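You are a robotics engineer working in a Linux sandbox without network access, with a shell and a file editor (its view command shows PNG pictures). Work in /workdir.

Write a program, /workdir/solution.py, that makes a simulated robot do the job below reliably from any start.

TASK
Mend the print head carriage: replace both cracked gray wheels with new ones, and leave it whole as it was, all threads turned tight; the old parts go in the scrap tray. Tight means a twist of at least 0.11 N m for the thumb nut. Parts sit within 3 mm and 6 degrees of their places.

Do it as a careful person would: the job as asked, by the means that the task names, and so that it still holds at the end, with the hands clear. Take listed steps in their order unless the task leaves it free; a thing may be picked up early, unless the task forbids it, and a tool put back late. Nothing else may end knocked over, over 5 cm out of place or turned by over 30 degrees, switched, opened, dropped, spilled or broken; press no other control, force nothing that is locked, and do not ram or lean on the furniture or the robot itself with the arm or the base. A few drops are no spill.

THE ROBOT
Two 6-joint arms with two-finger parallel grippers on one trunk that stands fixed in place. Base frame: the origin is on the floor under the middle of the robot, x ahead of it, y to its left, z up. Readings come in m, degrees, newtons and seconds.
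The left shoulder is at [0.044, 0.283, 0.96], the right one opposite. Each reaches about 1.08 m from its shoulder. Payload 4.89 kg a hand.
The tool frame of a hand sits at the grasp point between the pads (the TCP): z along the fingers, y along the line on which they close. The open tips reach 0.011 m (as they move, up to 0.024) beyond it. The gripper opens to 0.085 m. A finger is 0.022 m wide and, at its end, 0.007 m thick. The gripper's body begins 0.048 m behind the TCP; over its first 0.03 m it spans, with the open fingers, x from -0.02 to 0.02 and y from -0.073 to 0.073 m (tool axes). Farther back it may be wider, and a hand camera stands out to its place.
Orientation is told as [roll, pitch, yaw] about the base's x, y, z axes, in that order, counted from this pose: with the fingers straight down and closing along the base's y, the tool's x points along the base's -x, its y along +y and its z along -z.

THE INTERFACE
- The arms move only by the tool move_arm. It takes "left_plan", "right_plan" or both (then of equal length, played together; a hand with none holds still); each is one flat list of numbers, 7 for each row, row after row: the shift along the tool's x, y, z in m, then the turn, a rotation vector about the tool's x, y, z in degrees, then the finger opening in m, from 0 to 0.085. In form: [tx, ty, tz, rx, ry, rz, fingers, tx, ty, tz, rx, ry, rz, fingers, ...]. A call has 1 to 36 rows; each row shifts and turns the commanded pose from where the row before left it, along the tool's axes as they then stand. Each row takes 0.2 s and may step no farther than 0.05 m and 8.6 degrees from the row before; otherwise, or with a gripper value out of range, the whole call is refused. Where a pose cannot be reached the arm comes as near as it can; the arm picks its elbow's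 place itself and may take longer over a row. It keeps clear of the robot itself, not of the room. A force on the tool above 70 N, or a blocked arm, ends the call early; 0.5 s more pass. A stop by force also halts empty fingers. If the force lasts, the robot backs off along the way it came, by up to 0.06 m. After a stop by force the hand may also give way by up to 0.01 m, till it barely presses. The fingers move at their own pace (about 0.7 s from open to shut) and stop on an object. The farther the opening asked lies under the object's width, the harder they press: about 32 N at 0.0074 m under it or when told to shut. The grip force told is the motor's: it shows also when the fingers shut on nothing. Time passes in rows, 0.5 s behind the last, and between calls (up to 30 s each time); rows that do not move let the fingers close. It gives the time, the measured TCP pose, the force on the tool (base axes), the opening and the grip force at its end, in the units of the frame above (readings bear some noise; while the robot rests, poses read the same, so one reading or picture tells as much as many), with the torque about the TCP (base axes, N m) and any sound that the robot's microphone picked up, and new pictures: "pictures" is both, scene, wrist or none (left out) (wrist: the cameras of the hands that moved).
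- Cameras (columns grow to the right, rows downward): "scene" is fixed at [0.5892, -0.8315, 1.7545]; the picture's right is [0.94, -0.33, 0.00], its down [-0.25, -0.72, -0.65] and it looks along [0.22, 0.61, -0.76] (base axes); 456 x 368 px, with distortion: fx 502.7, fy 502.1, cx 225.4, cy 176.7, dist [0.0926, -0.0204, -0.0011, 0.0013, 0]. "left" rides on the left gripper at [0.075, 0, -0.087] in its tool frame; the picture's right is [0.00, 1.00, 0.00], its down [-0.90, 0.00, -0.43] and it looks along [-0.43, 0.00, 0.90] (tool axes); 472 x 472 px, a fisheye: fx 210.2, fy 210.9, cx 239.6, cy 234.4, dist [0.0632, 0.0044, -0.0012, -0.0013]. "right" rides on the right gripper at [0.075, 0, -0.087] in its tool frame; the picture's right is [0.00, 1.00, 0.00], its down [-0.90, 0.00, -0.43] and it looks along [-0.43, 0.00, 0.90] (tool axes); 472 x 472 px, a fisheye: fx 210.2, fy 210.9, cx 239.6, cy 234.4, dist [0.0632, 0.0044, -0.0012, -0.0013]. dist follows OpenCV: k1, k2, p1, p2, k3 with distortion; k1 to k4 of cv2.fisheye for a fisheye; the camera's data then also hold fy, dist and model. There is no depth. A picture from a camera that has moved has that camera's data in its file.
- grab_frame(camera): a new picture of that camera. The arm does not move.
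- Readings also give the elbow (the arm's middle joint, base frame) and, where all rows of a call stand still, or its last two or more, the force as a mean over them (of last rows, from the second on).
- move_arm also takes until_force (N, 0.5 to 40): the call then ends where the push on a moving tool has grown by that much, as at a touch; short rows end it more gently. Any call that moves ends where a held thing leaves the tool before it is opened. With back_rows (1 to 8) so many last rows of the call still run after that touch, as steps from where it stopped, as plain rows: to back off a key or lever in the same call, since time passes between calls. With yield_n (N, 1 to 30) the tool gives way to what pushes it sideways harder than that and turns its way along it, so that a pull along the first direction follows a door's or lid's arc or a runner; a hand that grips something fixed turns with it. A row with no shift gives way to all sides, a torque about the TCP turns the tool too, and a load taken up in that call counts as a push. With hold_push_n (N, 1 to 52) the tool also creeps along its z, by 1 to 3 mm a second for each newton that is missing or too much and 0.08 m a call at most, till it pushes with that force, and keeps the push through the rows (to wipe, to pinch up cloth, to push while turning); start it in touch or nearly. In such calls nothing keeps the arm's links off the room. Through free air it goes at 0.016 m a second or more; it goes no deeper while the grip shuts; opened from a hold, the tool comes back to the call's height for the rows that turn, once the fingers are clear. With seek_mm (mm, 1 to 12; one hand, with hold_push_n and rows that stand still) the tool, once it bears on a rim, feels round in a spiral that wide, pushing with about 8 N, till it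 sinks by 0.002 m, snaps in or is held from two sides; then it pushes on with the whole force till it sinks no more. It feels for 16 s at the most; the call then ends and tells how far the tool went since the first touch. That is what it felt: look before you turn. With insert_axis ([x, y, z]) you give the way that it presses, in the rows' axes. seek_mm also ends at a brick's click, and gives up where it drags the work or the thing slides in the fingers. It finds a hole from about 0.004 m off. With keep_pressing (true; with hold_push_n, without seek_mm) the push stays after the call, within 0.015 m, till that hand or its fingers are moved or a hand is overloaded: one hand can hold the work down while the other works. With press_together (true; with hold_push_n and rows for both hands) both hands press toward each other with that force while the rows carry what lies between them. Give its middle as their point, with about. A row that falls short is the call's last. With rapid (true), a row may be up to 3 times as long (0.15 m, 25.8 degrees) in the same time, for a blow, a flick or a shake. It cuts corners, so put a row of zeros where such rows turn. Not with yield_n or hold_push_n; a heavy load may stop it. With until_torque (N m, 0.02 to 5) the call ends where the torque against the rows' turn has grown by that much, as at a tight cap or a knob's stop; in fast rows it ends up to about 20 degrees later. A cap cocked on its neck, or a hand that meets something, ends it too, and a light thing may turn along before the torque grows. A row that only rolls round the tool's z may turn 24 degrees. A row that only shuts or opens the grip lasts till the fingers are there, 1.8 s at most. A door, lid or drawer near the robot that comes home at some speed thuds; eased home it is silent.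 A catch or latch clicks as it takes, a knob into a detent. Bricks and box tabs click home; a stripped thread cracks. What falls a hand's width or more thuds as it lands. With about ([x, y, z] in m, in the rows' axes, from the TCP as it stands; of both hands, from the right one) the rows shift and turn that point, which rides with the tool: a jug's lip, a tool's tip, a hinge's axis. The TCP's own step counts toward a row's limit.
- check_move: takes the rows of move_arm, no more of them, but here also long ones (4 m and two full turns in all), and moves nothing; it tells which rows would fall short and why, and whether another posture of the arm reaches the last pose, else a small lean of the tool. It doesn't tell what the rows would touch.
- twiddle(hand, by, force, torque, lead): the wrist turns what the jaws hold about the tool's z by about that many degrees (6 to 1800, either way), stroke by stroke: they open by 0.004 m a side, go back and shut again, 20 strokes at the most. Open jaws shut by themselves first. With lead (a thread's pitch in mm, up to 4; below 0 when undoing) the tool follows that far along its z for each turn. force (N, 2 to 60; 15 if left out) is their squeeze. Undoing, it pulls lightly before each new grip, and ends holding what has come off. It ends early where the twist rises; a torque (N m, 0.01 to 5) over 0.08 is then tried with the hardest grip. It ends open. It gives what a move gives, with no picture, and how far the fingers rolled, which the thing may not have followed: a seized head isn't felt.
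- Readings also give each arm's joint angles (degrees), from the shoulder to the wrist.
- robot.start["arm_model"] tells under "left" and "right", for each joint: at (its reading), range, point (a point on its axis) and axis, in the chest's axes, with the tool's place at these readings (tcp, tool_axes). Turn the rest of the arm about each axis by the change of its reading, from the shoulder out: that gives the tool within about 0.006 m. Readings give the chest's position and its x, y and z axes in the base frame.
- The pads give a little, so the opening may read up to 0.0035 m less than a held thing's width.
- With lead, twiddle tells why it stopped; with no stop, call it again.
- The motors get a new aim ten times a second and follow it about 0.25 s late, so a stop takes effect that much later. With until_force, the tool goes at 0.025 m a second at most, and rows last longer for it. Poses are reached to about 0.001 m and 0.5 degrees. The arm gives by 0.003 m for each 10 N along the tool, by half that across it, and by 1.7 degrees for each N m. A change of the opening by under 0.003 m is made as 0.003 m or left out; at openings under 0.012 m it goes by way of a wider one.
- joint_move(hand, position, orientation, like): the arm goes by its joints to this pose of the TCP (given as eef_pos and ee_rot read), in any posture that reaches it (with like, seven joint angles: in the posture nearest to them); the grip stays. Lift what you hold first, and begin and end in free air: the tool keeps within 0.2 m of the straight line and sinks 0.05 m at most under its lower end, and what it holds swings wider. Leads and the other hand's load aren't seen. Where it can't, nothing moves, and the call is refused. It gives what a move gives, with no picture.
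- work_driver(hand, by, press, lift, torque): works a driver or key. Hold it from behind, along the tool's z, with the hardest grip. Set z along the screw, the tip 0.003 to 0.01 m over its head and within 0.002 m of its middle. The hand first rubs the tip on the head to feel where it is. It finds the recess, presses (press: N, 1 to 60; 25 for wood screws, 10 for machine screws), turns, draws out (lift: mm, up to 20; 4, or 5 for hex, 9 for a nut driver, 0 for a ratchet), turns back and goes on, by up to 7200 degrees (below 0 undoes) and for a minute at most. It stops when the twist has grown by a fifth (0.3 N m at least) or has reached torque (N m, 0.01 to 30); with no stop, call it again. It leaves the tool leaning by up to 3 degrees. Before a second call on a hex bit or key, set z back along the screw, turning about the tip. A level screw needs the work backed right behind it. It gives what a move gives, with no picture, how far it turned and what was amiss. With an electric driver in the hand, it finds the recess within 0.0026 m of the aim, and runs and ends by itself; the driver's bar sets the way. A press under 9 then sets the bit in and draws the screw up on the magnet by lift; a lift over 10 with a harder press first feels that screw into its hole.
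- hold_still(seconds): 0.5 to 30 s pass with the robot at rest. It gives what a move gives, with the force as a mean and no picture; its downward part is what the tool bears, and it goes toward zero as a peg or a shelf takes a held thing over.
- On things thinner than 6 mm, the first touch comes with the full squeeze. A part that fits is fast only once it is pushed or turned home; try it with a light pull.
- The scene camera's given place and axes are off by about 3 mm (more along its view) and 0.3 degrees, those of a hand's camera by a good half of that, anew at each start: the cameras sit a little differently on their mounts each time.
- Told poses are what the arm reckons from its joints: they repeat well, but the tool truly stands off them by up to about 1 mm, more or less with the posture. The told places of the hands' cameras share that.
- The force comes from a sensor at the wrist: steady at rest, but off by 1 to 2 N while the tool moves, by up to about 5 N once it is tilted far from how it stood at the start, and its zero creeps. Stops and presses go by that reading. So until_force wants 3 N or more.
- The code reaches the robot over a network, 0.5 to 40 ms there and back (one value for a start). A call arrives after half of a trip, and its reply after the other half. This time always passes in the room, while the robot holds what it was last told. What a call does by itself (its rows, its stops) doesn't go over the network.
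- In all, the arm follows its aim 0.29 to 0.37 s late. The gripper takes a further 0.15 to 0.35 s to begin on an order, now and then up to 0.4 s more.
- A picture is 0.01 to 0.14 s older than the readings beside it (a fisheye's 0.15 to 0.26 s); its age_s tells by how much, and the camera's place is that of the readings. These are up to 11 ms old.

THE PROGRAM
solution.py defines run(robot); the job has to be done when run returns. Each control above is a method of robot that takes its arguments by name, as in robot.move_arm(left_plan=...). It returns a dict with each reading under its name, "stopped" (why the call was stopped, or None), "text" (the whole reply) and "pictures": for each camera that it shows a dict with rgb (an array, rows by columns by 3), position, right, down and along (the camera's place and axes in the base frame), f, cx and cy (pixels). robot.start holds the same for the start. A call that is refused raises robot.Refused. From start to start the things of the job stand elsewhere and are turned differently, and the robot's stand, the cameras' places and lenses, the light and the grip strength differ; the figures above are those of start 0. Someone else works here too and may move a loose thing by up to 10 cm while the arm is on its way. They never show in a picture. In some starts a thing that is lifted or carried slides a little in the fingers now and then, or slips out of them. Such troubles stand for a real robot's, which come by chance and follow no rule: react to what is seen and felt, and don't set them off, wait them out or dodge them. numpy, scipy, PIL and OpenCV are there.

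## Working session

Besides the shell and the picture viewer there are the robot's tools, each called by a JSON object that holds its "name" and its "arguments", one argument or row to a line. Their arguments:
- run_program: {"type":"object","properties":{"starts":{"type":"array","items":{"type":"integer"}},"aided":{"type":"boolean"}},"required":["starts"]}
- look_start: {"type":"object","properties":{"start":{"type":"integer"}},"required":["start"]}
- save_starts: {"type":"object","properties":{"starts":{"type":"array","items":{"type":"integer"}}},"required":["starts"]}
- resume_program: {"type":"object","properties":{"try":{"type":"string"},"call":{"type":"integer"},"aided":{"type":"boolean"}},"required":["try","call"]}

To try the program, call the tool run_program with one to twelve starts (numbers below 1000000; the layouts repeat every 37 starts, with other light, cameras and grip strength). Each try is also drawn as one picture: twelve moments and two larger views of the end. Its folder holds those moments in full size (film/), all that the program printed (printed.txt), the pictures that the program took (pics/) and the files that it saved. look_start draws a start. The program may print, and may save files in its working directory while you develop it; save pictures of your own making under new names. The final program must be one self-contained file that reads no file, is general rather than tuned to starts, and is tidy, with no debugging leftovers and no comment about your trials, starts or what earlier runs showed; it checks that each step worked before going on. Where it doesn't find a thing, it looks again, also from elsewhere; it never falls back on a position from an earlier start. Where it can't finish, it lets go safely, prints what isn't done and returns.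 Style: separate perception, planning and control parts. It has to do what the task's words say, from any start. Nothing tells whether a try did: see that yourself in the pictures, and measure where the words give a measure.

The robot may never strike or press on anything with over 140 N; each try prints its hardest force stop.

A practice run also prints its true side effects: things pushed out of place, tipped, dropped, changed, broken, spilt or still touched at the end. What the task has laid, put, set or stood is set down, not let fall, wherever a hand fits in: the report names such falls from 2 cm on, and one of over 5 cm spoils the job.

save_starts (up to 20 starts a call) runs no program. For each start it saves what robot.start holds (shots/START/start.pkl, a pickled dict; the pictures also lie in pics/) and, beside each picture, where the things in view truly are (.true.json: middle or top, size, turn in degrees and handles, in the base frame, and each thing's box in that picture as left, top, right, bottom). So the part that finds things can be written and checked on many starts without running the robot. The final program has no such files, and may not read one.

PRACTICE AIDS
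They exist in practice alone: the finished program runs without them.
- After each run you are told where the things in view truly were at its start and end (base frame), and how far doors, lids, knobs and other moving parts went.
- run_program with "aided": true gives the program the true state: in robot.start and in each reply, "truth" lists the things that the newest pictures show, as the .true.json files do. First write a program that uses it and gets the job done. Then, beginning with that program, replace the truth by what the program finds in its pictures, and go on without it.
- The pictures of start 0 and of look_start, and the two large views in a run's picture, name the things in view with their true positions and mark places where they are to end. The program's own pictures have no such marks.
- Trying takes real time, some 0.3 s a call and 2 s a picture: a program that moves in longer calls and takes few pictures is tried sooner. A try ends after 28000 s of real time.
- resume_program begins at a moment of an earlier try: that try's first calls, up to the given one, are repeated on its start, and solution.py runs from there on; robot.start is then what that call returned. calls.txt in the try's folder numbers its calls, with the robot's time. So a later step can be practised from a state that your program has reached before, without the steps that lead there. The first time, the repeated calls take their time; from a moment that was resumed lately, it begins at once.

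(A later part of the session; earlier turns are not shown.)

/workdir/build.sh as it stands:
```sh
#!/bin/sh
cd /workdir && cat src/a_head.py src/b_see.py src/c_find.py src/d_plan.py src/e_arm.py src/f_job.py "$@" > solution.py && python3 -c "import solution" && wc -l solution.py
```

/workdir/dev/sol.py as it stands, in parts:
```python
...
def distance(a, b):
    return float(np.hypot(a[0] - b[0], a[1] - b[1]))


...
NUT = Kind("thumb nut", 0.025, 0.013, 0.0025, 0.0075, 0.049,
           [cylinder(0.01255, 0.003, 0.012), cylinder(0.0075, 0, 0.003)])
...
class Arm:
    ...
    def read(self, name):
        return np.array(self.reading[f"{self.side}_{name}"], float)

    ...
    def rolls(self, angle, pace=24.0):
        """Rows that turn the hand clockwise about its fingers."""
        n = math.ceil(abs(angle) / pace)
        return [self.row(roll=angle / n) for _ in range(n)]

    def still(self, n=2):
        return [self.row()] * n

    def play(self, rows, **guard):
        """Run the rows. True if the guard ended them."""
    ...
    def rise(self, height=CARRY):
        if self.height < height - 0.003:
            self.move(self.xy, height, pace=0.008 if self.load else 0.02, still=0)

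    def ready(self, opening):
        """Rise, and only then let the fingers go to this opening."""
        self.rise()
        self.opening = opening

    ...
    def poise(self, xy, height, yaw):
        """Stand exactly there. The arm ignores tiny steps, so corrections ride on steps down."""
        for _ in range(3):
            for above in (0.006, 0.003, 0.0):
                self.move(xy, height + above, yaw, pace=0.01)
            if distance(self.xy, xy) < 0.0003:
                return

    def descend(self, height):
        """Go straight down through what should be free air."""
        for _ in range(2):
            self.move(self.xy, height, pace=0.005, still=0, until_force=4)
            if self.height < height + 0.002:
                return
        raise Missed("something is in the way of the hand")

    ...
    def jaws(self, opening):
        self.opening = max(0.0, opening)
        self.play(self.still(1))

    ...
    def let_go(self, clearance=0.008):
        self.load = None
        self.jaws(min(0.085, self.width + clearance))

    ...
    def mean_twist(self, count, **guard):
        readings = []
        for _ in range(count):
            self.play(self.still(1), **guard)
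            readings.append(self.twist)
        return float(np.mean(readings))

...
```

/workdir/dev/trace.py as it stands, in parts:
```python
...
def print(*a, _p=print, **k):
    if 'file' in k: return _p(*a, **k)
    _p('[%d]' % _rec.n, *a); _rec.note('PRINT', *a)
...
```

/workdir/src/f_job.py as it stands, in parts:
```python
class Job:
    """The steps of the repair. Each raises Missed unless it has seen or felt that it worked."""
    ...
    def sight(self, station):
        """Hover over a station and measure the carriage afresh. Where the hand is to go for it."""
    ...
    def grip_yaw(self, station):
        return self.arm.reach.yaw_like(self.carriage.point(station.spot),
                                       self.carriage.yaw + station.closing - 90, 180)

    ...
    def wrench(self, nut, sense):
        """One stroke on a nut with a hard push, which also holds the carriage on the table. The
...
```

```bash
cd /workdir; grep -A1 "tighten" runs/020_start1/trace.txt | grep -v poise | cut -d' ' -f1,5- | sed 's/tighten\.//; s/wrench\.//' | cut -c1-150 | sed -n 1,95p
```

```text
697 g.touch_nut.sight._t.travel.move xy 0.8134 0.2212 z75.8 rot 0.1 -0.2 -49.3 j7 -44 F 0.1 1.3 -0.9 T -0.16 0.06 0.00 w9.9 g0  
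 fit_base [(0.7847,0.2372,-66.2) 0.7203] moved [ 1.  -0.7] -0.7
705 g.touch_nut.touch.move xy 0.8134 0.2196 z56.0 rot 0.0 0.0 163.1 j7 168 F -0.1 0.4 -0.2 T -0.04 0.00 0.02 w9.9 g0 stopped in row 7 (left hand): TOU
706 g.mean_twist xy 0.8134 0.2196 z56.0 rot 0.0 0.0 163.1 j7 168 F -0.2 0.5 -0.6 T -0.07 -0.01 0.02 w9.9 g0  
707 g.mean_twist xy 0.8134 0.2196 z56.0 rot 0.0 0.0 163.1 j7 168 F -0.3 0.5 -0.7 T -0.05 -0.01 0.01 w9.9 g0  
708 g.mean_twist xy 0.8134 0.2196 z56.0 rot 0.0 0.0 163.1 j7 168 F -0.3 0.5 -0.7 T -0.04 -0.02 0.01 w9.9 g0  
709 g.mean_twist xy 0.8134 0.2196 z56.0 rot 0.0 0.0 163.1 j7 168 F -0.3 0.4 -0.7 T -0.05 -0.04 0.02 w9.9 g0  
710 g.wrench xy 0.8144 0.2195 z55.7 rot 0.0 0.2 163.1 j7 168 F -7.8 1.7 31.2 T -0.04 0.42 0.04 w10.6 g1  
711 g.wrench xy 0.8148 0.2195 z55.6 rot 0.0 0.1 139.1 j7 144 F -7.4 1.6 39.1 T -0.24 0.44 0.08 w10.6 g2  
712 g.wrench xy 0.8153 0.2184 z55.6 rot -0.2 0.0 115.1 j7 120 F -4.3 -0.6 38.3 T -0.08 0.36 0.20 w10.6 g2  
713 g.wrench xy 0.8157 0.2167 z55.6 rot -0.3 0.5 91.2 j7 96 F -3.5 -5.6 37.6 T -0.05 0.25 0.09 w9.9 g8  
714 g.wrench xy 0.8154 0.2168 z55.7 rot -0.1 -0.1 86.6 j7 92 F 1.2 0.9 1.5 T -0.09 0.06 0.02 w7.3 g0 stopped in row 2 (left hand): the held thing left
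715 g.wrench xy 0.8162 0.2145 z55.7 rot -0.3 -0.1 62.7 j7 68 F -7.2 -2.6 34.5 T 0.05 0.42 0.23 w11.2 g2  
716 g.mean_twist xy 0.8164 0.2146 z55.6 rot -0.4 -0.2 62.7 j7 68 F -6.7 -2.6 38.0 T 0.08 0.40 0.22 w11.2 g2  
717 g.mean_twist xy 0.8166 0.2147 z55.6 rot -0.4 -0.2 62.7 j7 68 F -6.8 -2.2 39.6 T 0.04 0.47 0.21 w11.2 g2  
718 g.wrench xy 0.8154 0.2169 z56.2 rot 0.0 -0.1 62.3 j7 68 F -0.1 1.6 -0.9 T -0.21 -0.01 0.01 w10.6 g0  
 wrench True
--
721 g.touch_nut.sight._t.travel.move xy 0.7919 0.2708 z76.0 rot 0.0 0.4 97.8 j7 99 F 0.1 1.0 -0.5 T -0.13 0.03 0.01 w10.6 g0  
 fit_base [(0.7885,0.2402,-67.0) 0.7165] moved [3.8 3. ] -0.9
732 g.touch_nut.touch.move xy 0.7942 0.2740 z56.0 rot 0.1 -0.5 167.1 j7 168 F 0.5 1.3 -0.1 T -0.16 0.05 0.03 w10.6 g0 stopped in row 7 (left hand): TO
733 g.mean_twist xy 0.7942 0.2740 z56.0 rot 0.1 -0.5 167.1 j7 168 F 0.5 1.5 -0.4 T -0.19 0.09 0.03 w10.6 g0  
734 g.mean_twist xy 0.7942 0.2740 z56.0 rot 0.1 -0.5 167.1 j7 168 F 0.5 1.6 -0.5 T -0.18 0.09 0.04 w10.6 g0  
735 g.mean_twist xy 0.7942 0.2740 z56.0 rot 0.1 -0.5 167.1 j7 168 F 0.5 1.6 -0.5 T -0.19 0.07 0.03 w10.6 g0  
736 g.mean_twist xy 0.7942 0.2740 z56.0 rot 0.1 -0.5 167.1 j7 168 F 0.5 1.6 -0.5 T -0.18 0.09 0.03 w10.6 g0  
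737 g.wrench xy 0.7951 0.2739 z55.7 rot -0.1 -0.1 167.1 j7 168 F -8.2 3.2 31.2 T -0.22 0.28 0.00 w10.9 g1  
738 g.wrench xy 0.7956 0.2741 z55.6 rot -0.1 0.0 143.4 j7 144 F -8.2 4.5 40.4 T -0.26 0.49 0.14 w10.6 g0  
739 g.wrench xy 0.7962 0.2721 z55.7 rot -0.1 0.1 119.4 j7 120 F -5.1 -1.2 39.9 T -0.27 0.39 0.14 w7.3 g8  
740 g.wrench xy 0.7978 0.2727 z55.8 rot -0.2 0.1 98.3 j7 99 F 0.4 1.6 4.1 T -0.11 0.09 0.00 w9.6 g0 stopped in row 3 (left hand): the held thing left 
741 g.wrench xy 0.7989 0.2710 z55.7 rot -0.3 -0.1 74.8 j7 76 F -7.3 -1.8 36.2 T -0.10 0.58 0.30 w10.6 g3  
742 g.mean_twist xy 0.7990 0.2712 z55.6 rot -0.4 -0.1 74.7 j7 76 F -4.8 -1.7 37.4 T -0.06 0.51 0.20 w9.9 g2  
743 g.mean_twist xy 0.7992 0.2712 z55.6 rot -0.4 -0.2 74.7 j7 76 F -5.0 -1.3 39.0 T -0.10 0.57 0.19 w10.6 g2  
744 g.wrench xy 0.7996 0.2713 z55.5 rot -0.7 -0.3 50.7 j7 52 F -5.4 -2.2 38.9 T -0.05 0.39 0.21 w10.9 g2  
745 g.wrench xy 0.7994 0.2724 z55.5 rot -0.4 -0.8 27.0 j7 28 F -7.0 1.4 41.4 T -0.06 0.38 0.28 w10.6 g2  
746 g.mean_twist xy 0.7996 0.2724 z55.5 rot -0.4 -0.9 26.9 j7 28 F -5.9 1.0 39.3 T -0.02 0.35 0.22 w9.9 g1  
747 g.mean_twist xy 0.7998 0.2724 z55.5 rot -0.4 -0.9 26.8 j7 28 F -5.5 1.2 39.0 T -0.04 0.32 0.17 w10.6 g1  
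748 g.wrench xy 0.7996 0.2727 z55.5 rot 0.0 -0.9 2.9 j7 4 F -6.6 2.2 42.1 T -0.12 0.43 0.29 w9.9 g1  
749 g.mean_twist xy 0.7998 0.2726 z55.5 rot 0.0 -0.9 2.7 j7 4 F -5.6 2.0 39.6 T -0.18 0.36 0.24 w9.6 g0  
750 g.mean_twist xy 0.7998 0.2726 z55.4 rot 0.0 -1.0 2.6 j7 4 F -4.9 1.6 39.4 T -0.12 0.38 0.18 w9.6 g0  
751 g.wrench xy 0.8006 0.2731 z55.8 rot 0.5 -0.9 -21.1 j7 -20 F -4.2 2.5 40.8 T -0.08 0.22 0.28 w9.9 g1  
752 g.mean_twist xy 0.8007 0.2731 z55.8 rot 0.5 -0.9 -21.2 j7 -20 F -4.0 2.9 39.5 T -0.10 0.25 0.21 w9.9 g1  
753 g.mean_twist xy 0.8009 0.2731 z55.8 rot 0.5 -0.9 -21.3 j7 -20 F -3.8 2.7 39.0 T -0.10 0.21 0.18 w9.9 g1  
754 g.wrench xy 0.8019 0.2715 z55.7 rot 0.9 -1.1 -45.6 j7 -44 F 0.0 -0.4 40.1 T -0.20 0.27 0.02 w10.6 g15  
755 g.wrench xy 0.8038 0.2741 z57.1 rot 1.1 -0.9 -45.6 j7 -45 F 1.7 3.8 7.0 T -0.15 0.02 0.01 w0.0 g0 stopped in row 2 (left hand): the held thing lef
756 g.wrench xy 0.8049 0.2712 z57.1 rot 1.4 -0.8 -69.5 j7 -68 F -4.4 -3.5 34.9 T -0.27 0.40 0.12 w10.9 g3  
757 g.wrench xy 0.8075 0.2730 z55.4 rot 1.9 -0.2 -93.5 j7 -93 F -0.2 0.3 33.0 T -0.18 -0.19 0.09 w11.6 g2  
758 g.wrench xy 0.8084 0.2740 z55.3 rot 2.4 1.2 -117.4 j7 -116 F -1.4 2.7 40.3 T -0.20 -0.19 0.26 w13.5 g5  
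759 g.mean_twist xy 0.8084 0.2739 z55.3 rot 2.4 1.2 -117.4 j7 -116 F -2.0 2.5 38.9 T -0.17 -0.21 0.24 w13.5 g6  
760 g.mean_twist xy 0.8084 0.2739 z55.3 rot 2.4 1.2 -117.4 j7 -116 F -2.3 2.6 40.8 T -0.17 -0.17 0.24 w13.5 g6  
761 g.wrench xy 0.8036 0.2729 z56.3 rot 1.2 0.5 -117.9 j7 -117 F 0.7 1.0 0.5 T -0.16 0.06 0.03 w10.9 g0  
 wrench True
--
764 g.touch_nut.sight._t.travel.move xy 0.7695 0.2327 z75.7 rot -0.1 -0.1 -156.9 j7 -153 F 0.1 0.9 -0.4 T -0.12 -0.01 0.03 w10.6 g0  
 fit_base [(0.7936,0.2414,-72.4) 0.7220] moved [5.1 1.2] -5.4
769 g.touch_nut.touch.move xy 0.7727 0.2353 z56.2 rot 0.0 0.1 164.0 j7 168 F 0.2 1.7 0.0 T -0.21 0.05 0.03 w10.6 g0 stopped in row 7 (left hand): TOUC
770 g.mean_twist xy 0.7728 0.2353 z56.2 rot -0.1 0.1 164.0 j7 168 F 0.3 1.5 -0.4 T -0.16 0.05 0.03 w10.6 g0  
771 g.mean_twist xy 0.7728 0.2353 z56.2 rot -0.1 0.1 164.0 j7 168 F 0.2 1.5 -0.5 T -0.18 0.06 0.03 w10.6 g0  
772 g.mean_twist xy 0.7728 0.2353 z56.2 rot -0.1 0.1 164.0 j7 168 F 0.2 1.5 -0.5 T -0.14 0.03 0.02 w10.6 g0  
773 g.mean_twist xy 0.7728 0.2353 z56.2 rot -0.1 0.1 164.0 j7 168 F 0.2 1.5 -0.5 T -0.20 0.04 0.02 w10.6 g0  
774 g.wrench xy 0.7733 0.2351 z55.9 rot -0.1 0.2 164.0 j7 168 F -8.3 3.3 31.9 T -0.15 0.44 0.04 w10.6 g1  
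775 g.wrench xy 0.7741 0.2350 z55.6 rot -0.2 0.0 139.9 j7 144 F -9.3 4.1 39.3 T -0.16 0.32 0.02 w10.6 g0  
776 g.wrench xy 0.7744 0.2348 z55.5 rot -0.3 0.1 115.8 j7 120 F -6.0 2.7 40.5 T -0.18 0.49 0.04 w10.9 g0  
777 g.wrench xy 0.7749 0.2345 z55.8 rot -0.3 -0.1 92.0 j7 96 F -6.7 1.9 40.2 T -0.03 0.47 0.11 w10.9 g2  
778 g.wrench xy 0.7745 0.2339 z55.7 rot -0.4 -0.1 67.9 j7 72 F -4.1 -1.5 39.1 T -0.11 0.41 0.07 w7.3 g0  
779 g.wrench xy 0.7756 0.2337 z55.7 rot -0.3 -0.2 44.1 j7 48 F -3.2 -0.1 40.4 T -0.18 0.27 0.05 w9.6 g0  
780 g.wrench xy 0.7757 0.2338 z55.8 rot -0.4 -0.3 20.1 j7 24 F -2.9 0.1 41.6 T -0.17 0.34 0.24 w5.9 g1  
781 g.mean_twist xy 0.7758 0.2338 z55.9 rot -0.2 -0.3 20.1 j7 24 F -4.6 0.3 39.5 T -0.15 0.35 0.20 w5.9 g0  
782 g.mean_twist xy 0.7759 0.2338 z55.9 rot -0.2 -0.3 20.0 j7 24 F -4.3 0.6 39.6 T -0.17 0.34 0.19 w5.6 g0  
783 g.wrench xy 0.7758 0.2335 z55.9 rot 0.0 -0.6 -3.7 j7 0 F -2.6 -1.6 41.5 T -0.07 0.38 0.30 w6.9 g6  
784 g.mean_twist xy 0.7758 0.2336 z55.9 rot 0.0 -0.5 -3.8 j7 0 F -2.4 -1.4 41.5 T -0.05 0.36 0.22 w6.9 g6  
785 g.mean_twist xy 0.7759 0.2337 z55.9 rot 0.0 -0.5 -3.8 j7 0 F -2.3 -1.6 39.7 T -0.07 0.31 0.20 w6.9 g6  
786 g.wrench xy 0.7769 0.2347 z55.9 rot 0.0 -0.2 -14.2 j7 -10 F 1.3 1.9 2.1 T -0.04 0.09 0.01 w9.9 g0 stopped in row 3 (left hand): the held thing lef
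787 g.wrench xy 0.7789 0.2329 z55.0 rot 0.2 -0.7 -38.1 j7 -34 F -3.8 -1.4 34.0 T -0.05 0.49 0.22 w20.5 g8  
788 g.mean_twist xy 0.7793 0.2336 z55.8 rot 0.0 -0.5 -37.9 j7 -34 F -0.7 1.0 3.6 T -0.12 0.12 -0.01 w7.3 g0 stopped in row 1 (left hand): the held thi
789 g.mean_twist xy 0.7796 0.2336 z55.7 rot 0.2 -0.5 -37.8 j7 -34 F -1.2 2.6 13.9 T -0.02 0.19 0.03 w10.6 g0  
790 g.wrench xy 0.7802 0.2300 z55.7 rot 0.3 -0.9 -61.9 j7 -58 F -4.1 -4.8 37.3 T -0.11 0.40 -0.09 w8.9 g9  
791 g.wrench xy 0.7805 0.2297 z55.6 rot 0.6 -0.3 -85.9 j7 -82 F -5.2 -6.0 41.9 T -0.11 0.55 0.25 w10.6 g2  
792 g.mean_twist xy 0.7805 0.2299 z55.6 rot 0.6 -0.3 -85.9 j7 -82 F -4.6 -4.8 39.9 T -0.08 0.54 0.21 w10.6 g2  
793 g.mean_twist xy 0.7806 0.2300 z55.6 rot 0.6 -0.3 -86.0 j7 -82 F -4.3 -4.1 40.1 T -0.14 0.56 0.18 w9.9 g2  
794 g.wrench xy 0.7804 0.2305 z55.6 rot 0.7 0.3 -109.4 j7 -105 F -5.8 -4.9 41.6 T 0.07 0.49 0.28 w9.9 g1  
795 g.mean_twist xy 0.7806 0.2306 z55.6 rot 0.7 0.3 -109.5 j7 -105 F -6.2 -3.4 39.6 T 0.11 0.50 0.22 w9.9 g2  
796 g.mean_twist xy 0.7807 0.2307 z55.6 rot 0.7 0.3 -109.5 j7 -105 F -5.5 -3.2 39.7 T 0.12 0.54 0.19 w9.9 g1  
797 g.wrench xy 0.7798 0.2310 z55.6 rot 0.5 0.5 -133.7 j7 -129 F -8.1 -2.5 39.7 T 0.07 0.22 0.31 w9.9 g1  
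798 g.mean_twist xy 0.7800 0.2311 z55.6 rot 0.6 0.7 -133.7 j7 -129 F -8.1 -2.5 39.9 T 0.08 0.23 0.25 w10.6 g2  
799 g.mean_twist xy 0.7801 0.2313 z55.6 rot 0.6 0.7 -133.8 j7 -130 F -7.5 -2.0 39.6 T 0.04 0.25 0.24 w10.6 g2  
800 g.wrench xy 0.7790 0.2330 z57.0 rot 0.5 0.2 -133.8 j7 -130 F 0.3 0.8 -0.8 T -0.10 0.05 0.02 w9.6 g0  
 wrench True
```

```bash
cd /workdir; ls -lt dev | head -70; grep -l "until_torque" -r dev --include=*.py; grep -h "remove.*wrench" runs/021_start37/trace.txt | grep -v "poise\|travel" | cut -d' ' -f1,5- | sed 's/remove.take.unscrew.//; s/wrench\.//' | cut -c1-130 | head -30
```

```text
total 6996
-rw-r--r-- 1 agent agent    1322 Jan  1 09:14 wd.py
-rw-r--r-- 1 agent agent  103451 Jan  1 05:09 m.png
-rw-r--r-- 1 agent agent   78386 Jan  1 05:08 sol.py
-rw-r--r-- 1 agent agent    1051 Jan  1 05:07 g6.py
-rw-r--r-- 1 agent agent    2513 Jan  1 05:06 g5.py
-rw-r--r-- 1 agent agent    2754 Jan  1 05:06 dr.py
-rw-r--r-- 1 agent agent     929 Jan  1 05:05 g4.py
-rw-r--r-- 1 agent agent    1160 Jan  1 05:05 g3.py
drwxr-xr-x 2 agent agent    4096 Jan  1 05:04 surv
-rw-r--r-- 1 agent agent     644 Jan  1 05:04 g2.py
-rw-r--r-- 1 agent agent     516 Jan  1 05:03 g1.py
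-rw-r--r-- 1 agent agent    1783 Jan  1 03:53 x_drop.py
-rw-r--r-- 1 agent agent    1052 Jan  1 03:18 x_tip.py
-rw-r--r-- 1 agent agent    4993 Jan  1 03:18 trace.py
-rw-r--r-- 1 agent agent    1060 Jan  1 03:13 f3.py
-rw-r--r-- 1 agent agent   10167 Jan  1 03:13 lies.pk
-rw-r--r-- 1 agent agent     979 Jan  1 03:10 f1.py
-rw-r--r-- 1 agent agent     288 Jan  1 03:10 ed.py
-rw-r--r-- 1 agent agent     761 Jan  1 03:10 f2.py
drwxr-xr-x 2 agent agent    4096 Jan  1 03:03 src_v2
-rw-r--r-- 1 agent agent     282 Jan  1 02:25 a1.py
-rw-r--r-- 1 agent agent     712 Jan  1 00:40 x_one.py
drwxr-xr-x 2 agent agent    4096 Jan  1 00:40 src_v1
-rw-r--r-- 1 agent agent    1204 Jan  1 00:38 off.py
-rw-r--r-- 1 agent agent     951 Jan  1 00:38 ins.py
-rw-r--r-- 1 agent agent    1079 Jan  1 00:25 x_top.py
-rw-r--r-- 1 agent agent     697 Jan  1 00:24 wr.py
-rw-r--r-- 1 agent agent    1378 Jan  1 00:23 sp.py
-rw-r--r-- 1 agent agent     886 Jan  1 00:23 tv.py
-rw-r--r-- 1 agent agent     675 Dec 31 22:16 a3.py
-rw-r--r-- 1 agent agent     878 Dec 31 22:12 a2.py
-rw-r--r-- 1 agent agent     420 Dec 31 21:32 surveyonly.py
-rw-r--r-- 1 agent agent    1094 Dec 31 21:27 t8.py
-rw-r--r-- 1 agent agent    1320 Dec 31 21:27 t7.py
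-rw-r--r-- 1 agent agent     846 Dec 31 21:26 t9.py
-rw-r--r-- 1 agent agent    1017 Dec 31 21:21 lay.py
-rw-r--r-- 1 agent agent     695 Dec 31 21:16 t6.py
-rw-r--r-- 1 agent agent     748 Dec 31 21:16 t5.py
-rw-r--r-- 1 agent agent   10405 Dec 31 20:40 e8.py
-rw-r--r-- 1 agent agent     645 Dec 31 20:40 pk.py
-rw-r--r-- 1 agent agent   11278 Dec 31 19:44 e7.py
-rw-r--r-- 1 agent agent    4066 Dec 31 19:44 ctl1.py
-rw-r--r-- 1 agent agent     909 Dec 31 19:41 t4.py
-rw-r--r-- 1 agent agent    1399 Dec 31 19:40 t3.py
-rw-r--r-- 1 agent agent     719 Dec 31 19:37 show.py
-rw-r--r-- 1 agent agent    2437 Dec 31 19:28 t2.py
-rw-r--r-- 1 agent agent    4342 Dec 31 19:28 fit.py
-rw-r--r-- 1 agent agent    6173 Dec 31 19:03 e6.py
-rw-r--r-- 1 agent agent    2157 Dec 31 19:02 t1.py
-rw-r--r-- 1 agent agent    2054 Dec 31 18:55 e5.py
-rw-r--r-- 1 agent agent    1528 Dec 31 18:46 e4.py
-rw-r--r-- 1 agent agent    1369 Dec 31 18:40 e3.py
-rw-r--r-- 1 agent agent    1223 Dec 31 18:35 e2.py
-rw-r--r-- 1 agent agent    1018 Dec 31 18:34 cam.py
-rw-r--r-- 1 agent agent 2346759 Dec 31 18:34 m1.png
-rw-r--r-- 1 agent agent    1248 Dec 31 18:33 e1.py
-rw-r--r-- 1 agent agent    2064 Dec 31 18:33 lib0.py
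-rw-r--r-- 1 agent agent 3245458 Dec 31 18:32 m0.png
-rw-r--r-- 1 agent agent 1121239 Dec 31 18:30 z.png
dev/e8.py
dev/e7.py
48 g.touch_nut.touch.move xy 0.8537 -0.1136 z56.0 rot 0.0 0.1 -155.9 j7 168 F 0.9 -0.5 0.8 T 0.07 0.11 0.02 w10.5 g0 stopped in ro
49 g.mean_twist xy 0.8537 -0.1136 z56.0 rot 0.0 0.1 -155.9 j7 168 F 0.9 -0.5 0.5 T 0.07 0.11 0.02 w10.5 g0  
50 g.mean_twist xy 0.8537 -0.1136 z56.0 rot 0.0 0.1 -155.9 j7 168 F 0.8 -0.6 0.3 T 0.08 0.11 0.03 w10.5 g0  
51 g.mean_twist xy 0.8537 -0.1136 z56.0 rot 0.0 0.1 -155.9 j7 168 F 0.8 -0.6 0.3 T 0.10 0.11 0.03 w10.5 g0  
52 g.mean_twist xy 0.8537 -0.1137 z56.0 rot 0.0 0.1 -155.9 j7 168 F 0.8 -0.6 0.3 T 0.09 0.12 0.03 w10.5 g0  
53 g.wrench xy 0.8545 -0.1135 z55.8 rot 0.0 0.3 -155.9 j7 168 F -6.6 -3.1 30.4 T 0.01 0.54 0.07 w10.5 g0  
54 g.wrench xy 0.8546 -0.1133 z55.9 rot 0.2 0.2 -132.5 j7 145 F -6.5 -4.6 38.6 T 0.20 0.52 -0.05 w10.5 g1  
55 g.wrench xy 0.8550 -0.1133 z55.8 rot 0.3 0.0 -108.4 j7 120 F -5.6 -3.3 38.3 T -0.04 0.52 -0.01 w10.9 g2  
56 g.mean_twist xy 0.8553 -0.1132 z55.8 rot 0.3 0.0 -108.3 j7 120 F -6.4 -3.3 39.7 T -0.04 0.60 0.01 w11.2 g3  
57 g.mean_twist xy 0.8554 -0.1131 z55.8 rot 0.3 0.1 -108.3 j7 120 F -6.1 -3.3 39.7 T 0.00 0.53 0.04 w11.2 g2  
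58 g.wrench xy 0.8540 -0.1133 z56.1 rot 0.2 0.1 -108.3 j7 120 F 0.6 0.3 1.9 T 0.04 -0.09 0.00 w9.9 g0  
111 g.touch_nut.touch.move xy 0.8565 -0.0570 z56.1 rot 0.0 -0.3 -152.3 j7 168 F -0.4 -0.7 1.6 T 0.09 -0.05 0.02 w9.9 g0 stopped in
112 g.mean_twist xy 0.8565 -0.0570 z56.1 rot 0.0 -0.3 -152.3 j7 168 F -0.3 -0.7 1.4 T 0.12 -0.03 0.03 w9.9 g0  
113 g.mean_twist xy 0.8565 -0.0570 z56.1 rot 0.0 -0.3 -152.3 j7 168 F -0.3 -0.8 1.3 T 0.10 -0.03 0.02 w9.9 g0  
114 g.mean_twist xy 0.8565 -0.0570 z56.1 rot 0.0 -0.3 -152.3 j7 168 F -0.4 -0.8 1.3 T 0.10 -0.04 0.03 w9.9 g0  
115 g.mean_twist xy 0.8565 -0.0570 z56.1 rot 0.0 -0.3 -152.3 j7 168 F -0.3 -0.8 1.3 T 0.13 -0.04 0.01 w9.9 g0  
116 g.wrench xy 0.8572 -0.0566 z55.8 rot 0.1 0.2 -152.4 j7 168 F -6.3 -3.5 30.3 T 0.01 0.36 -0.01 w9.9 g0  
117 g.wrench xy 0.8575 -0.0561 z55.7 rot 0.0 0.5 -128.6 j7 144 F -4.0 -1.9 39.0 T -0.09 0.37 -0.07 w9.9 g0  
118 g.wrench xy 0.8576 -0.0561 z55.7 rot 0.2 0.4 -104.4 j7 120 F -3.5 -1.8 40.3 T -0.15 0.52 -0.03 w9.9 g1  
119 g.mean_twist xy 0.8577 -0.0561 z55.7 rot 0.2 0.4 -104.4 j7 120 F -3.4 -1.6 38.9 T -0.13 0.48 -0.03 w9.9 g1  
120 g.mean_twist xy 0.8579 -0.0561 z55.7 rot 0.2 0.4 -104.4 j7 120 F -3.6 -1.6 40.7 T -0.14 0.50 -0.03 w9.9 g1  
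121 g.wrench xy 0.8568 -0.0564 z56.0 rot 0.1 0.3 -104.4 j7 120 F 1.9 -0.4 3.6 T 0.14 0.07 0.01 w9.5 g0  
182 g.touch_nut.touch.move xy 0.8183 -0.0844 z55.9 rot 0.0 0.2 -153.3 j7 168 F -0.2 0.0 1.8 T 0.00 -0.04 0.00 w10.5 g0 stopped in 
183 g.mean_twist xy 0.8183 -0.0844 z55.9 rot 0.0 0.2 -153.3 j7 168 F -0.1 -0.1 1.5 T 0.02 -0.03 0.01 w10.5 g0  
184 g.mean_twist xy 0.8183 -0.0844 z55.9 rot 0.0 0.2 -153.3 j7 168 F -0.2 -0.2 1.5 T 0.02 -0.06 0.01 w10.5 g0  
185 g.mean_twist xy 0.8183 -0.0844 z55.9 rot 0.0 0.2 -153.3 j7 168 F -0.2 -0.1 1.5 T 0.01 -0.02 0.01 w10.5 g0  
186 g.mean_twist xy 0.8183 -0.0844 z55.9 rot 0.0 0.2 -153.3 j7 168 F -0.2 -0.2 1.5 T 0.03 -0.01 0.01 w10.5 g0  
187 g.wrench xy 0.8187 -0.0843 z55.6 rot 0.1 0.3 -153.3 j7 168 F -7.8 -3.1 31.1 T -0.11 0.42 0.00 w10.5 g0  
188 g.wrench xy 0.8190 -0.0828 z55.8 rot 0.3 0.3 -129.5 j7 144 F -7.8 2.1 38.9 T 0.02 0.49 -0.11 w8.2 g9  
189 g.wrench xy 0.8184 -0.0833 z55.8 rot 0.3 0.1 -105.7 j7 120 F -10.0 -1.8 40.7 T 0.01 0.67 -0.06 w8.2 g9  
```

```bash
cd /workdir; grep -n -B22 -A22 "until_torque" dev/e8.py | cut -c1-200 | head -150; cat dev/x_top.py dev/wr.py; ls runs | cut -c1-3 | uniq -c
```

```text
88-        A.jaws(kind.width-0.010); s.say('grip1'); p1=A.position
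89-        A.jaws(kind.width+0.022); A.move(s.tcp(spot.xy,0.024),pace=0.02,still=0); A.move(s.tcp(spot.xy,0.024),yaw); A.settle(s.tcp(p1,kind.hold),pace=0.02)
90-        A.jaws(kind.width-0.010); s.say('grip2',(A.position-p1)*1e3); s.look('picked '+kind.name); s.up(0.073+kind.hold)
91-    def put_on(s,kind,k,offs=(0,),seek=False):
92-        A=s.arm
93-        for off in offs:
94-            xy=s.frame(k,'insert '+kind.name); a=np.random.rand()*6.28; d=off*1e-3*np.array([math.cos(a),math.sin(a)])
95-            yaw=A.pick_yaw(xy,s.car.yaw+(FREE[k][0] if k is not None else 0)-90,180) if k is not None else A.pick_yaw(xy,s.car.yaw+s.plate_yaw,360)
96-            A.settle(s.tcp(xy+d,STUD_TOP+0.004+kind.hold),yaw); s.look('above '+kind.name)
97-            h=s.touch(kind.seat+kind.hold-0.003,4,0.003); s.say('INSERT '+kind.name,'off',off,d*1e3,'under %.1f'%((h-kind.hold)*1e3 if h else -1),'seat %.1f'%(kind.seat*1e3))
98-            ok=h is None or h-kind.hold<kind.seat+0.002
99-            if not ok and (seek or off==0):
100-                A.play([A.row()]*2,hold_push_n=8,seek_mm=4); s.say('SEEK',(A.position[:2]-xy)*1e3); print(A.reading['text'][:400])
101-                A.move(A.position); h=s.touch(kind.seat+kind.hold-0.003,4,0.003); s.say('after seek','under %.1f'%((h-kind.hold)*1e3 if h else -1)); ok=h is None or h-kind.hold<kind.seat+0.002
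102-            if ok:
103-                s.look('seated '+kind.name); A.jaws(kind.width+0.008); s.up(); s.look('put '+kind.name,(kind.name,)); return
104-            s.up(0.073+kind.hold)
105-        raise RuntimeError('not on')
106-    def tighten(s,k,top):
107-        A=s.arm; arc=s.around_nut(k,1,top)
108-        for i in range(12):
109-            y0=A.yaw; A.jaws(0.0); A.play([A.row(down=0.005)]*2+[A.row()]); s.say('pushed')
110:            st=A.play(A.rolls(arc,3),until_torque=0.12); s.say('turned','%.1f'%(y0-A.yaw))
111-            if st:
112-                A.play([A.row()]*3); s.say('rest')
113-                for j in range(3):
114-                    if abs(A.read('wrist_torque')[2])>0.17: break
115-                    A.play([A.row(roll=1.5)]+[A.row()]*2); s.say('more','%.1f'%(y0-A.yaw))
116-            A.play([A.row(down=-max(0,A.read('force')[2])*0.0005)]); s.say('unpushed'); A.jaws(0.032)
117-            if st: return
118-            A.move(s.tcp(A.position,top-0.0085),y0)
119-def run(robot):
120-    e=Exp(robot); T=robot.start['truth']; car=[t for t in T if t['name']=='print head carriage'][0]; c=np.array(car['centre'][:2])
121-    A,B=(e.L,e.R) if distance(c,e.L.foot)<distance(c,e.R.foot) else (e.R,e.L); e.arm=A
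122-    B.move(np.array([0.5,0.55*B.sign,1.0]))
123-    try: job(e,A,c,car)
124-    except Exception as x:
125-        import traceback; traceback.print_exc(); print('FAILED',x)
126-    print(LOG[::6])
127-
128-def job(e,A,c,car):
129-    if c[1]>0.243 and c[0]>0.78: return noise(e,A,c)
130-    e.calibrate(Pose(c,car['yaw']))
131-    for k in range(3):
132-        arc=e.around_nut(k,-1); A.jaws(0.0); e.say('grip')
def _steps(self):
    yield "survey", self.survey, ()
    yield "measure", self.measure, ()
    yield "reach", self.bring_within_reach, ()
    def top(i):
        nut=self.nuts[i]; arm=self.arm
        for F in (20,35,50):
            arm.opening=0.010
            xy=self.sight(nut.station)
            arm.poise(xy,0.064,arm.reach.heading(xy)-40)
            z0=self.mean_twist(2); h=arm.touch(NUT_TIGHT)
            arm.play(arm.still(6),hold_push_n=F)
            out=['F%.0f dz%.1f w%.1f'%(arm.read('force')[2],(arm.height-h)*1e3,arm.width*1e3)]
            for k in range(5):
                arm.play(arm.rolls(-(3,3,6,12,24)[k],6)+arm.still(1),hold_push_n=F)
                out.append('%.2f/%.0f'%(arm.twist-z0,arm.read('force')[2]))
            last=arm.twist-z0
            arm.play([arm.row(-0.01),arm.row(-0.012)]); arm.rise()
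            y=self.carriage.yaw; self.sight(nut.station)
            print('nut',i,'h%.1f'%(h*1e3),*out,'turn %.1f'%(self.carriage.yaw-y))
            if abs(last)<0.06: break
    for i in (1,2,0): yield "top", top, (i,)
Job.steps = _steps
import sys,glob; sys.path.insert(0,'dev')
from sp import rows
for d in sorted(glob.glob('runs/'+sys.argv[1])):
    print(d); line=''; last=None; key=sys.argv[2]; cnt=0
    for r in rows(d):
        if 'note' in r:
            if 'fit_base' in r['note'] and line:
                cnt+=1
                if cnt<=int(sys.argv[3]): print(line+' |turn'+r['note'].split()[-1])
                line=''
            continue
        if key in r['w'] and r['w'].endswith('wrench'):
            if not line: line=' %d w%.1f g%.0f z%.1f y%.0f'%(r['n'],last['wd'],last['g'],last['z'],last['yaw']); y0=last['yaw']
            line+=' [%.0f F%.0f T%.2f z%.1f]'%(r['yaw']-y0,r['fz'],r['T'],r['z'])
        last=r
      1 003
      1 004
      1 005
      2 006
      1 007
     12 008
      6 009
      2 010
     10 011
      2 012
      3 013
      8 014
      2 015
      2 016
     12 017
     12 018
      4 019
     12 020
     12 021
```

```bash
cd /workdir; cat > dev/x_grip.py <<'E'

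def _steps(self):
    yield "survey", self.survey, ()
    yield "measure", self.measure, ()
    yield "reach", self.bring_within_reach, ()
    yield "gauge", self.gauge, ()
    def twistB(i, sense, push, limit, step=3):
        nut=self.nuts[i]; arm=self.arm
        arm.ready(NUT.width+0.008)
        xy=self.sight(nut.station); yaw0=self.carriage.yaw; c0=self.carriage.xy
        arm.poise(xy,0.066,self.grip_yaw(nut.station)+27*sense)
        arm.descend(0.049)
        zero=arm.mean_twist(4)
        arm.jaws(0.0); z0=arm.height; y0=arm.yaw
        out=['w%.1f g%.0f T%.2f'%(arm.width*1e3,arm.read('grasp_force'),arm.twist-zero)]
        arm.play(arm.still(6),hold_push_n=push)
        out.append('F%.0f dz%.1f T%.2f |'%(arm.read('force')[2],(arm.height-z0)*1e3,arm.twist-zero))
        peak=0
        for k in range(54//step):
            arm.play(arm.rolls(step*sense,3)+arm.still(1),hold_push_n=push)
            t=(arm.twist-zero)*sense; peak=max(peak,t)
            out.append('%.0f:%.2f'%((y0-arm.yaw)*sense,t))
            if sense>0 and t>limit: break
            if sense<0 and peak>0.08 and t<0.035: break
        out.append('| rest %.3f F%.0f,%.0f,%.0f dz%.1f dxy%.1f'%((arm.mean_twist(3,hold_push_n=push)-zero)*sense,*arm.read('force'),(arm.height-z0)*1e3,distance(arm.xy,xy)*1e3))
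        arm.let_go(); arm.rise(); self.sight(nut.station)
        print('B nut',i,'sense',sense,'push',push,*out,'carriage turn %.1f shift %.1f'%(self.carriage.yaw-yaw0,distance(c0,self.carriage.xy)*1e3))
        return peak
    def exp(i,push):
        nut=self.nuts[i]
        twistB(i,-1,push,0)
        for _ in range(3):
            if twistB(i,1,push,0.17)>0.17: break
        twistB(i,-1,push,0)
        print('A',[self.wrench(nut,1)])
        twistB(i,-1,push,0)
    for i,push in ((0,20),(1,12),(2,28)): yield "exp", exp, (i,push)
Job.steps = _steps
E
./build.sh dev/trace.py dev/x_grip.py
```

```text
1852 solution.py
```

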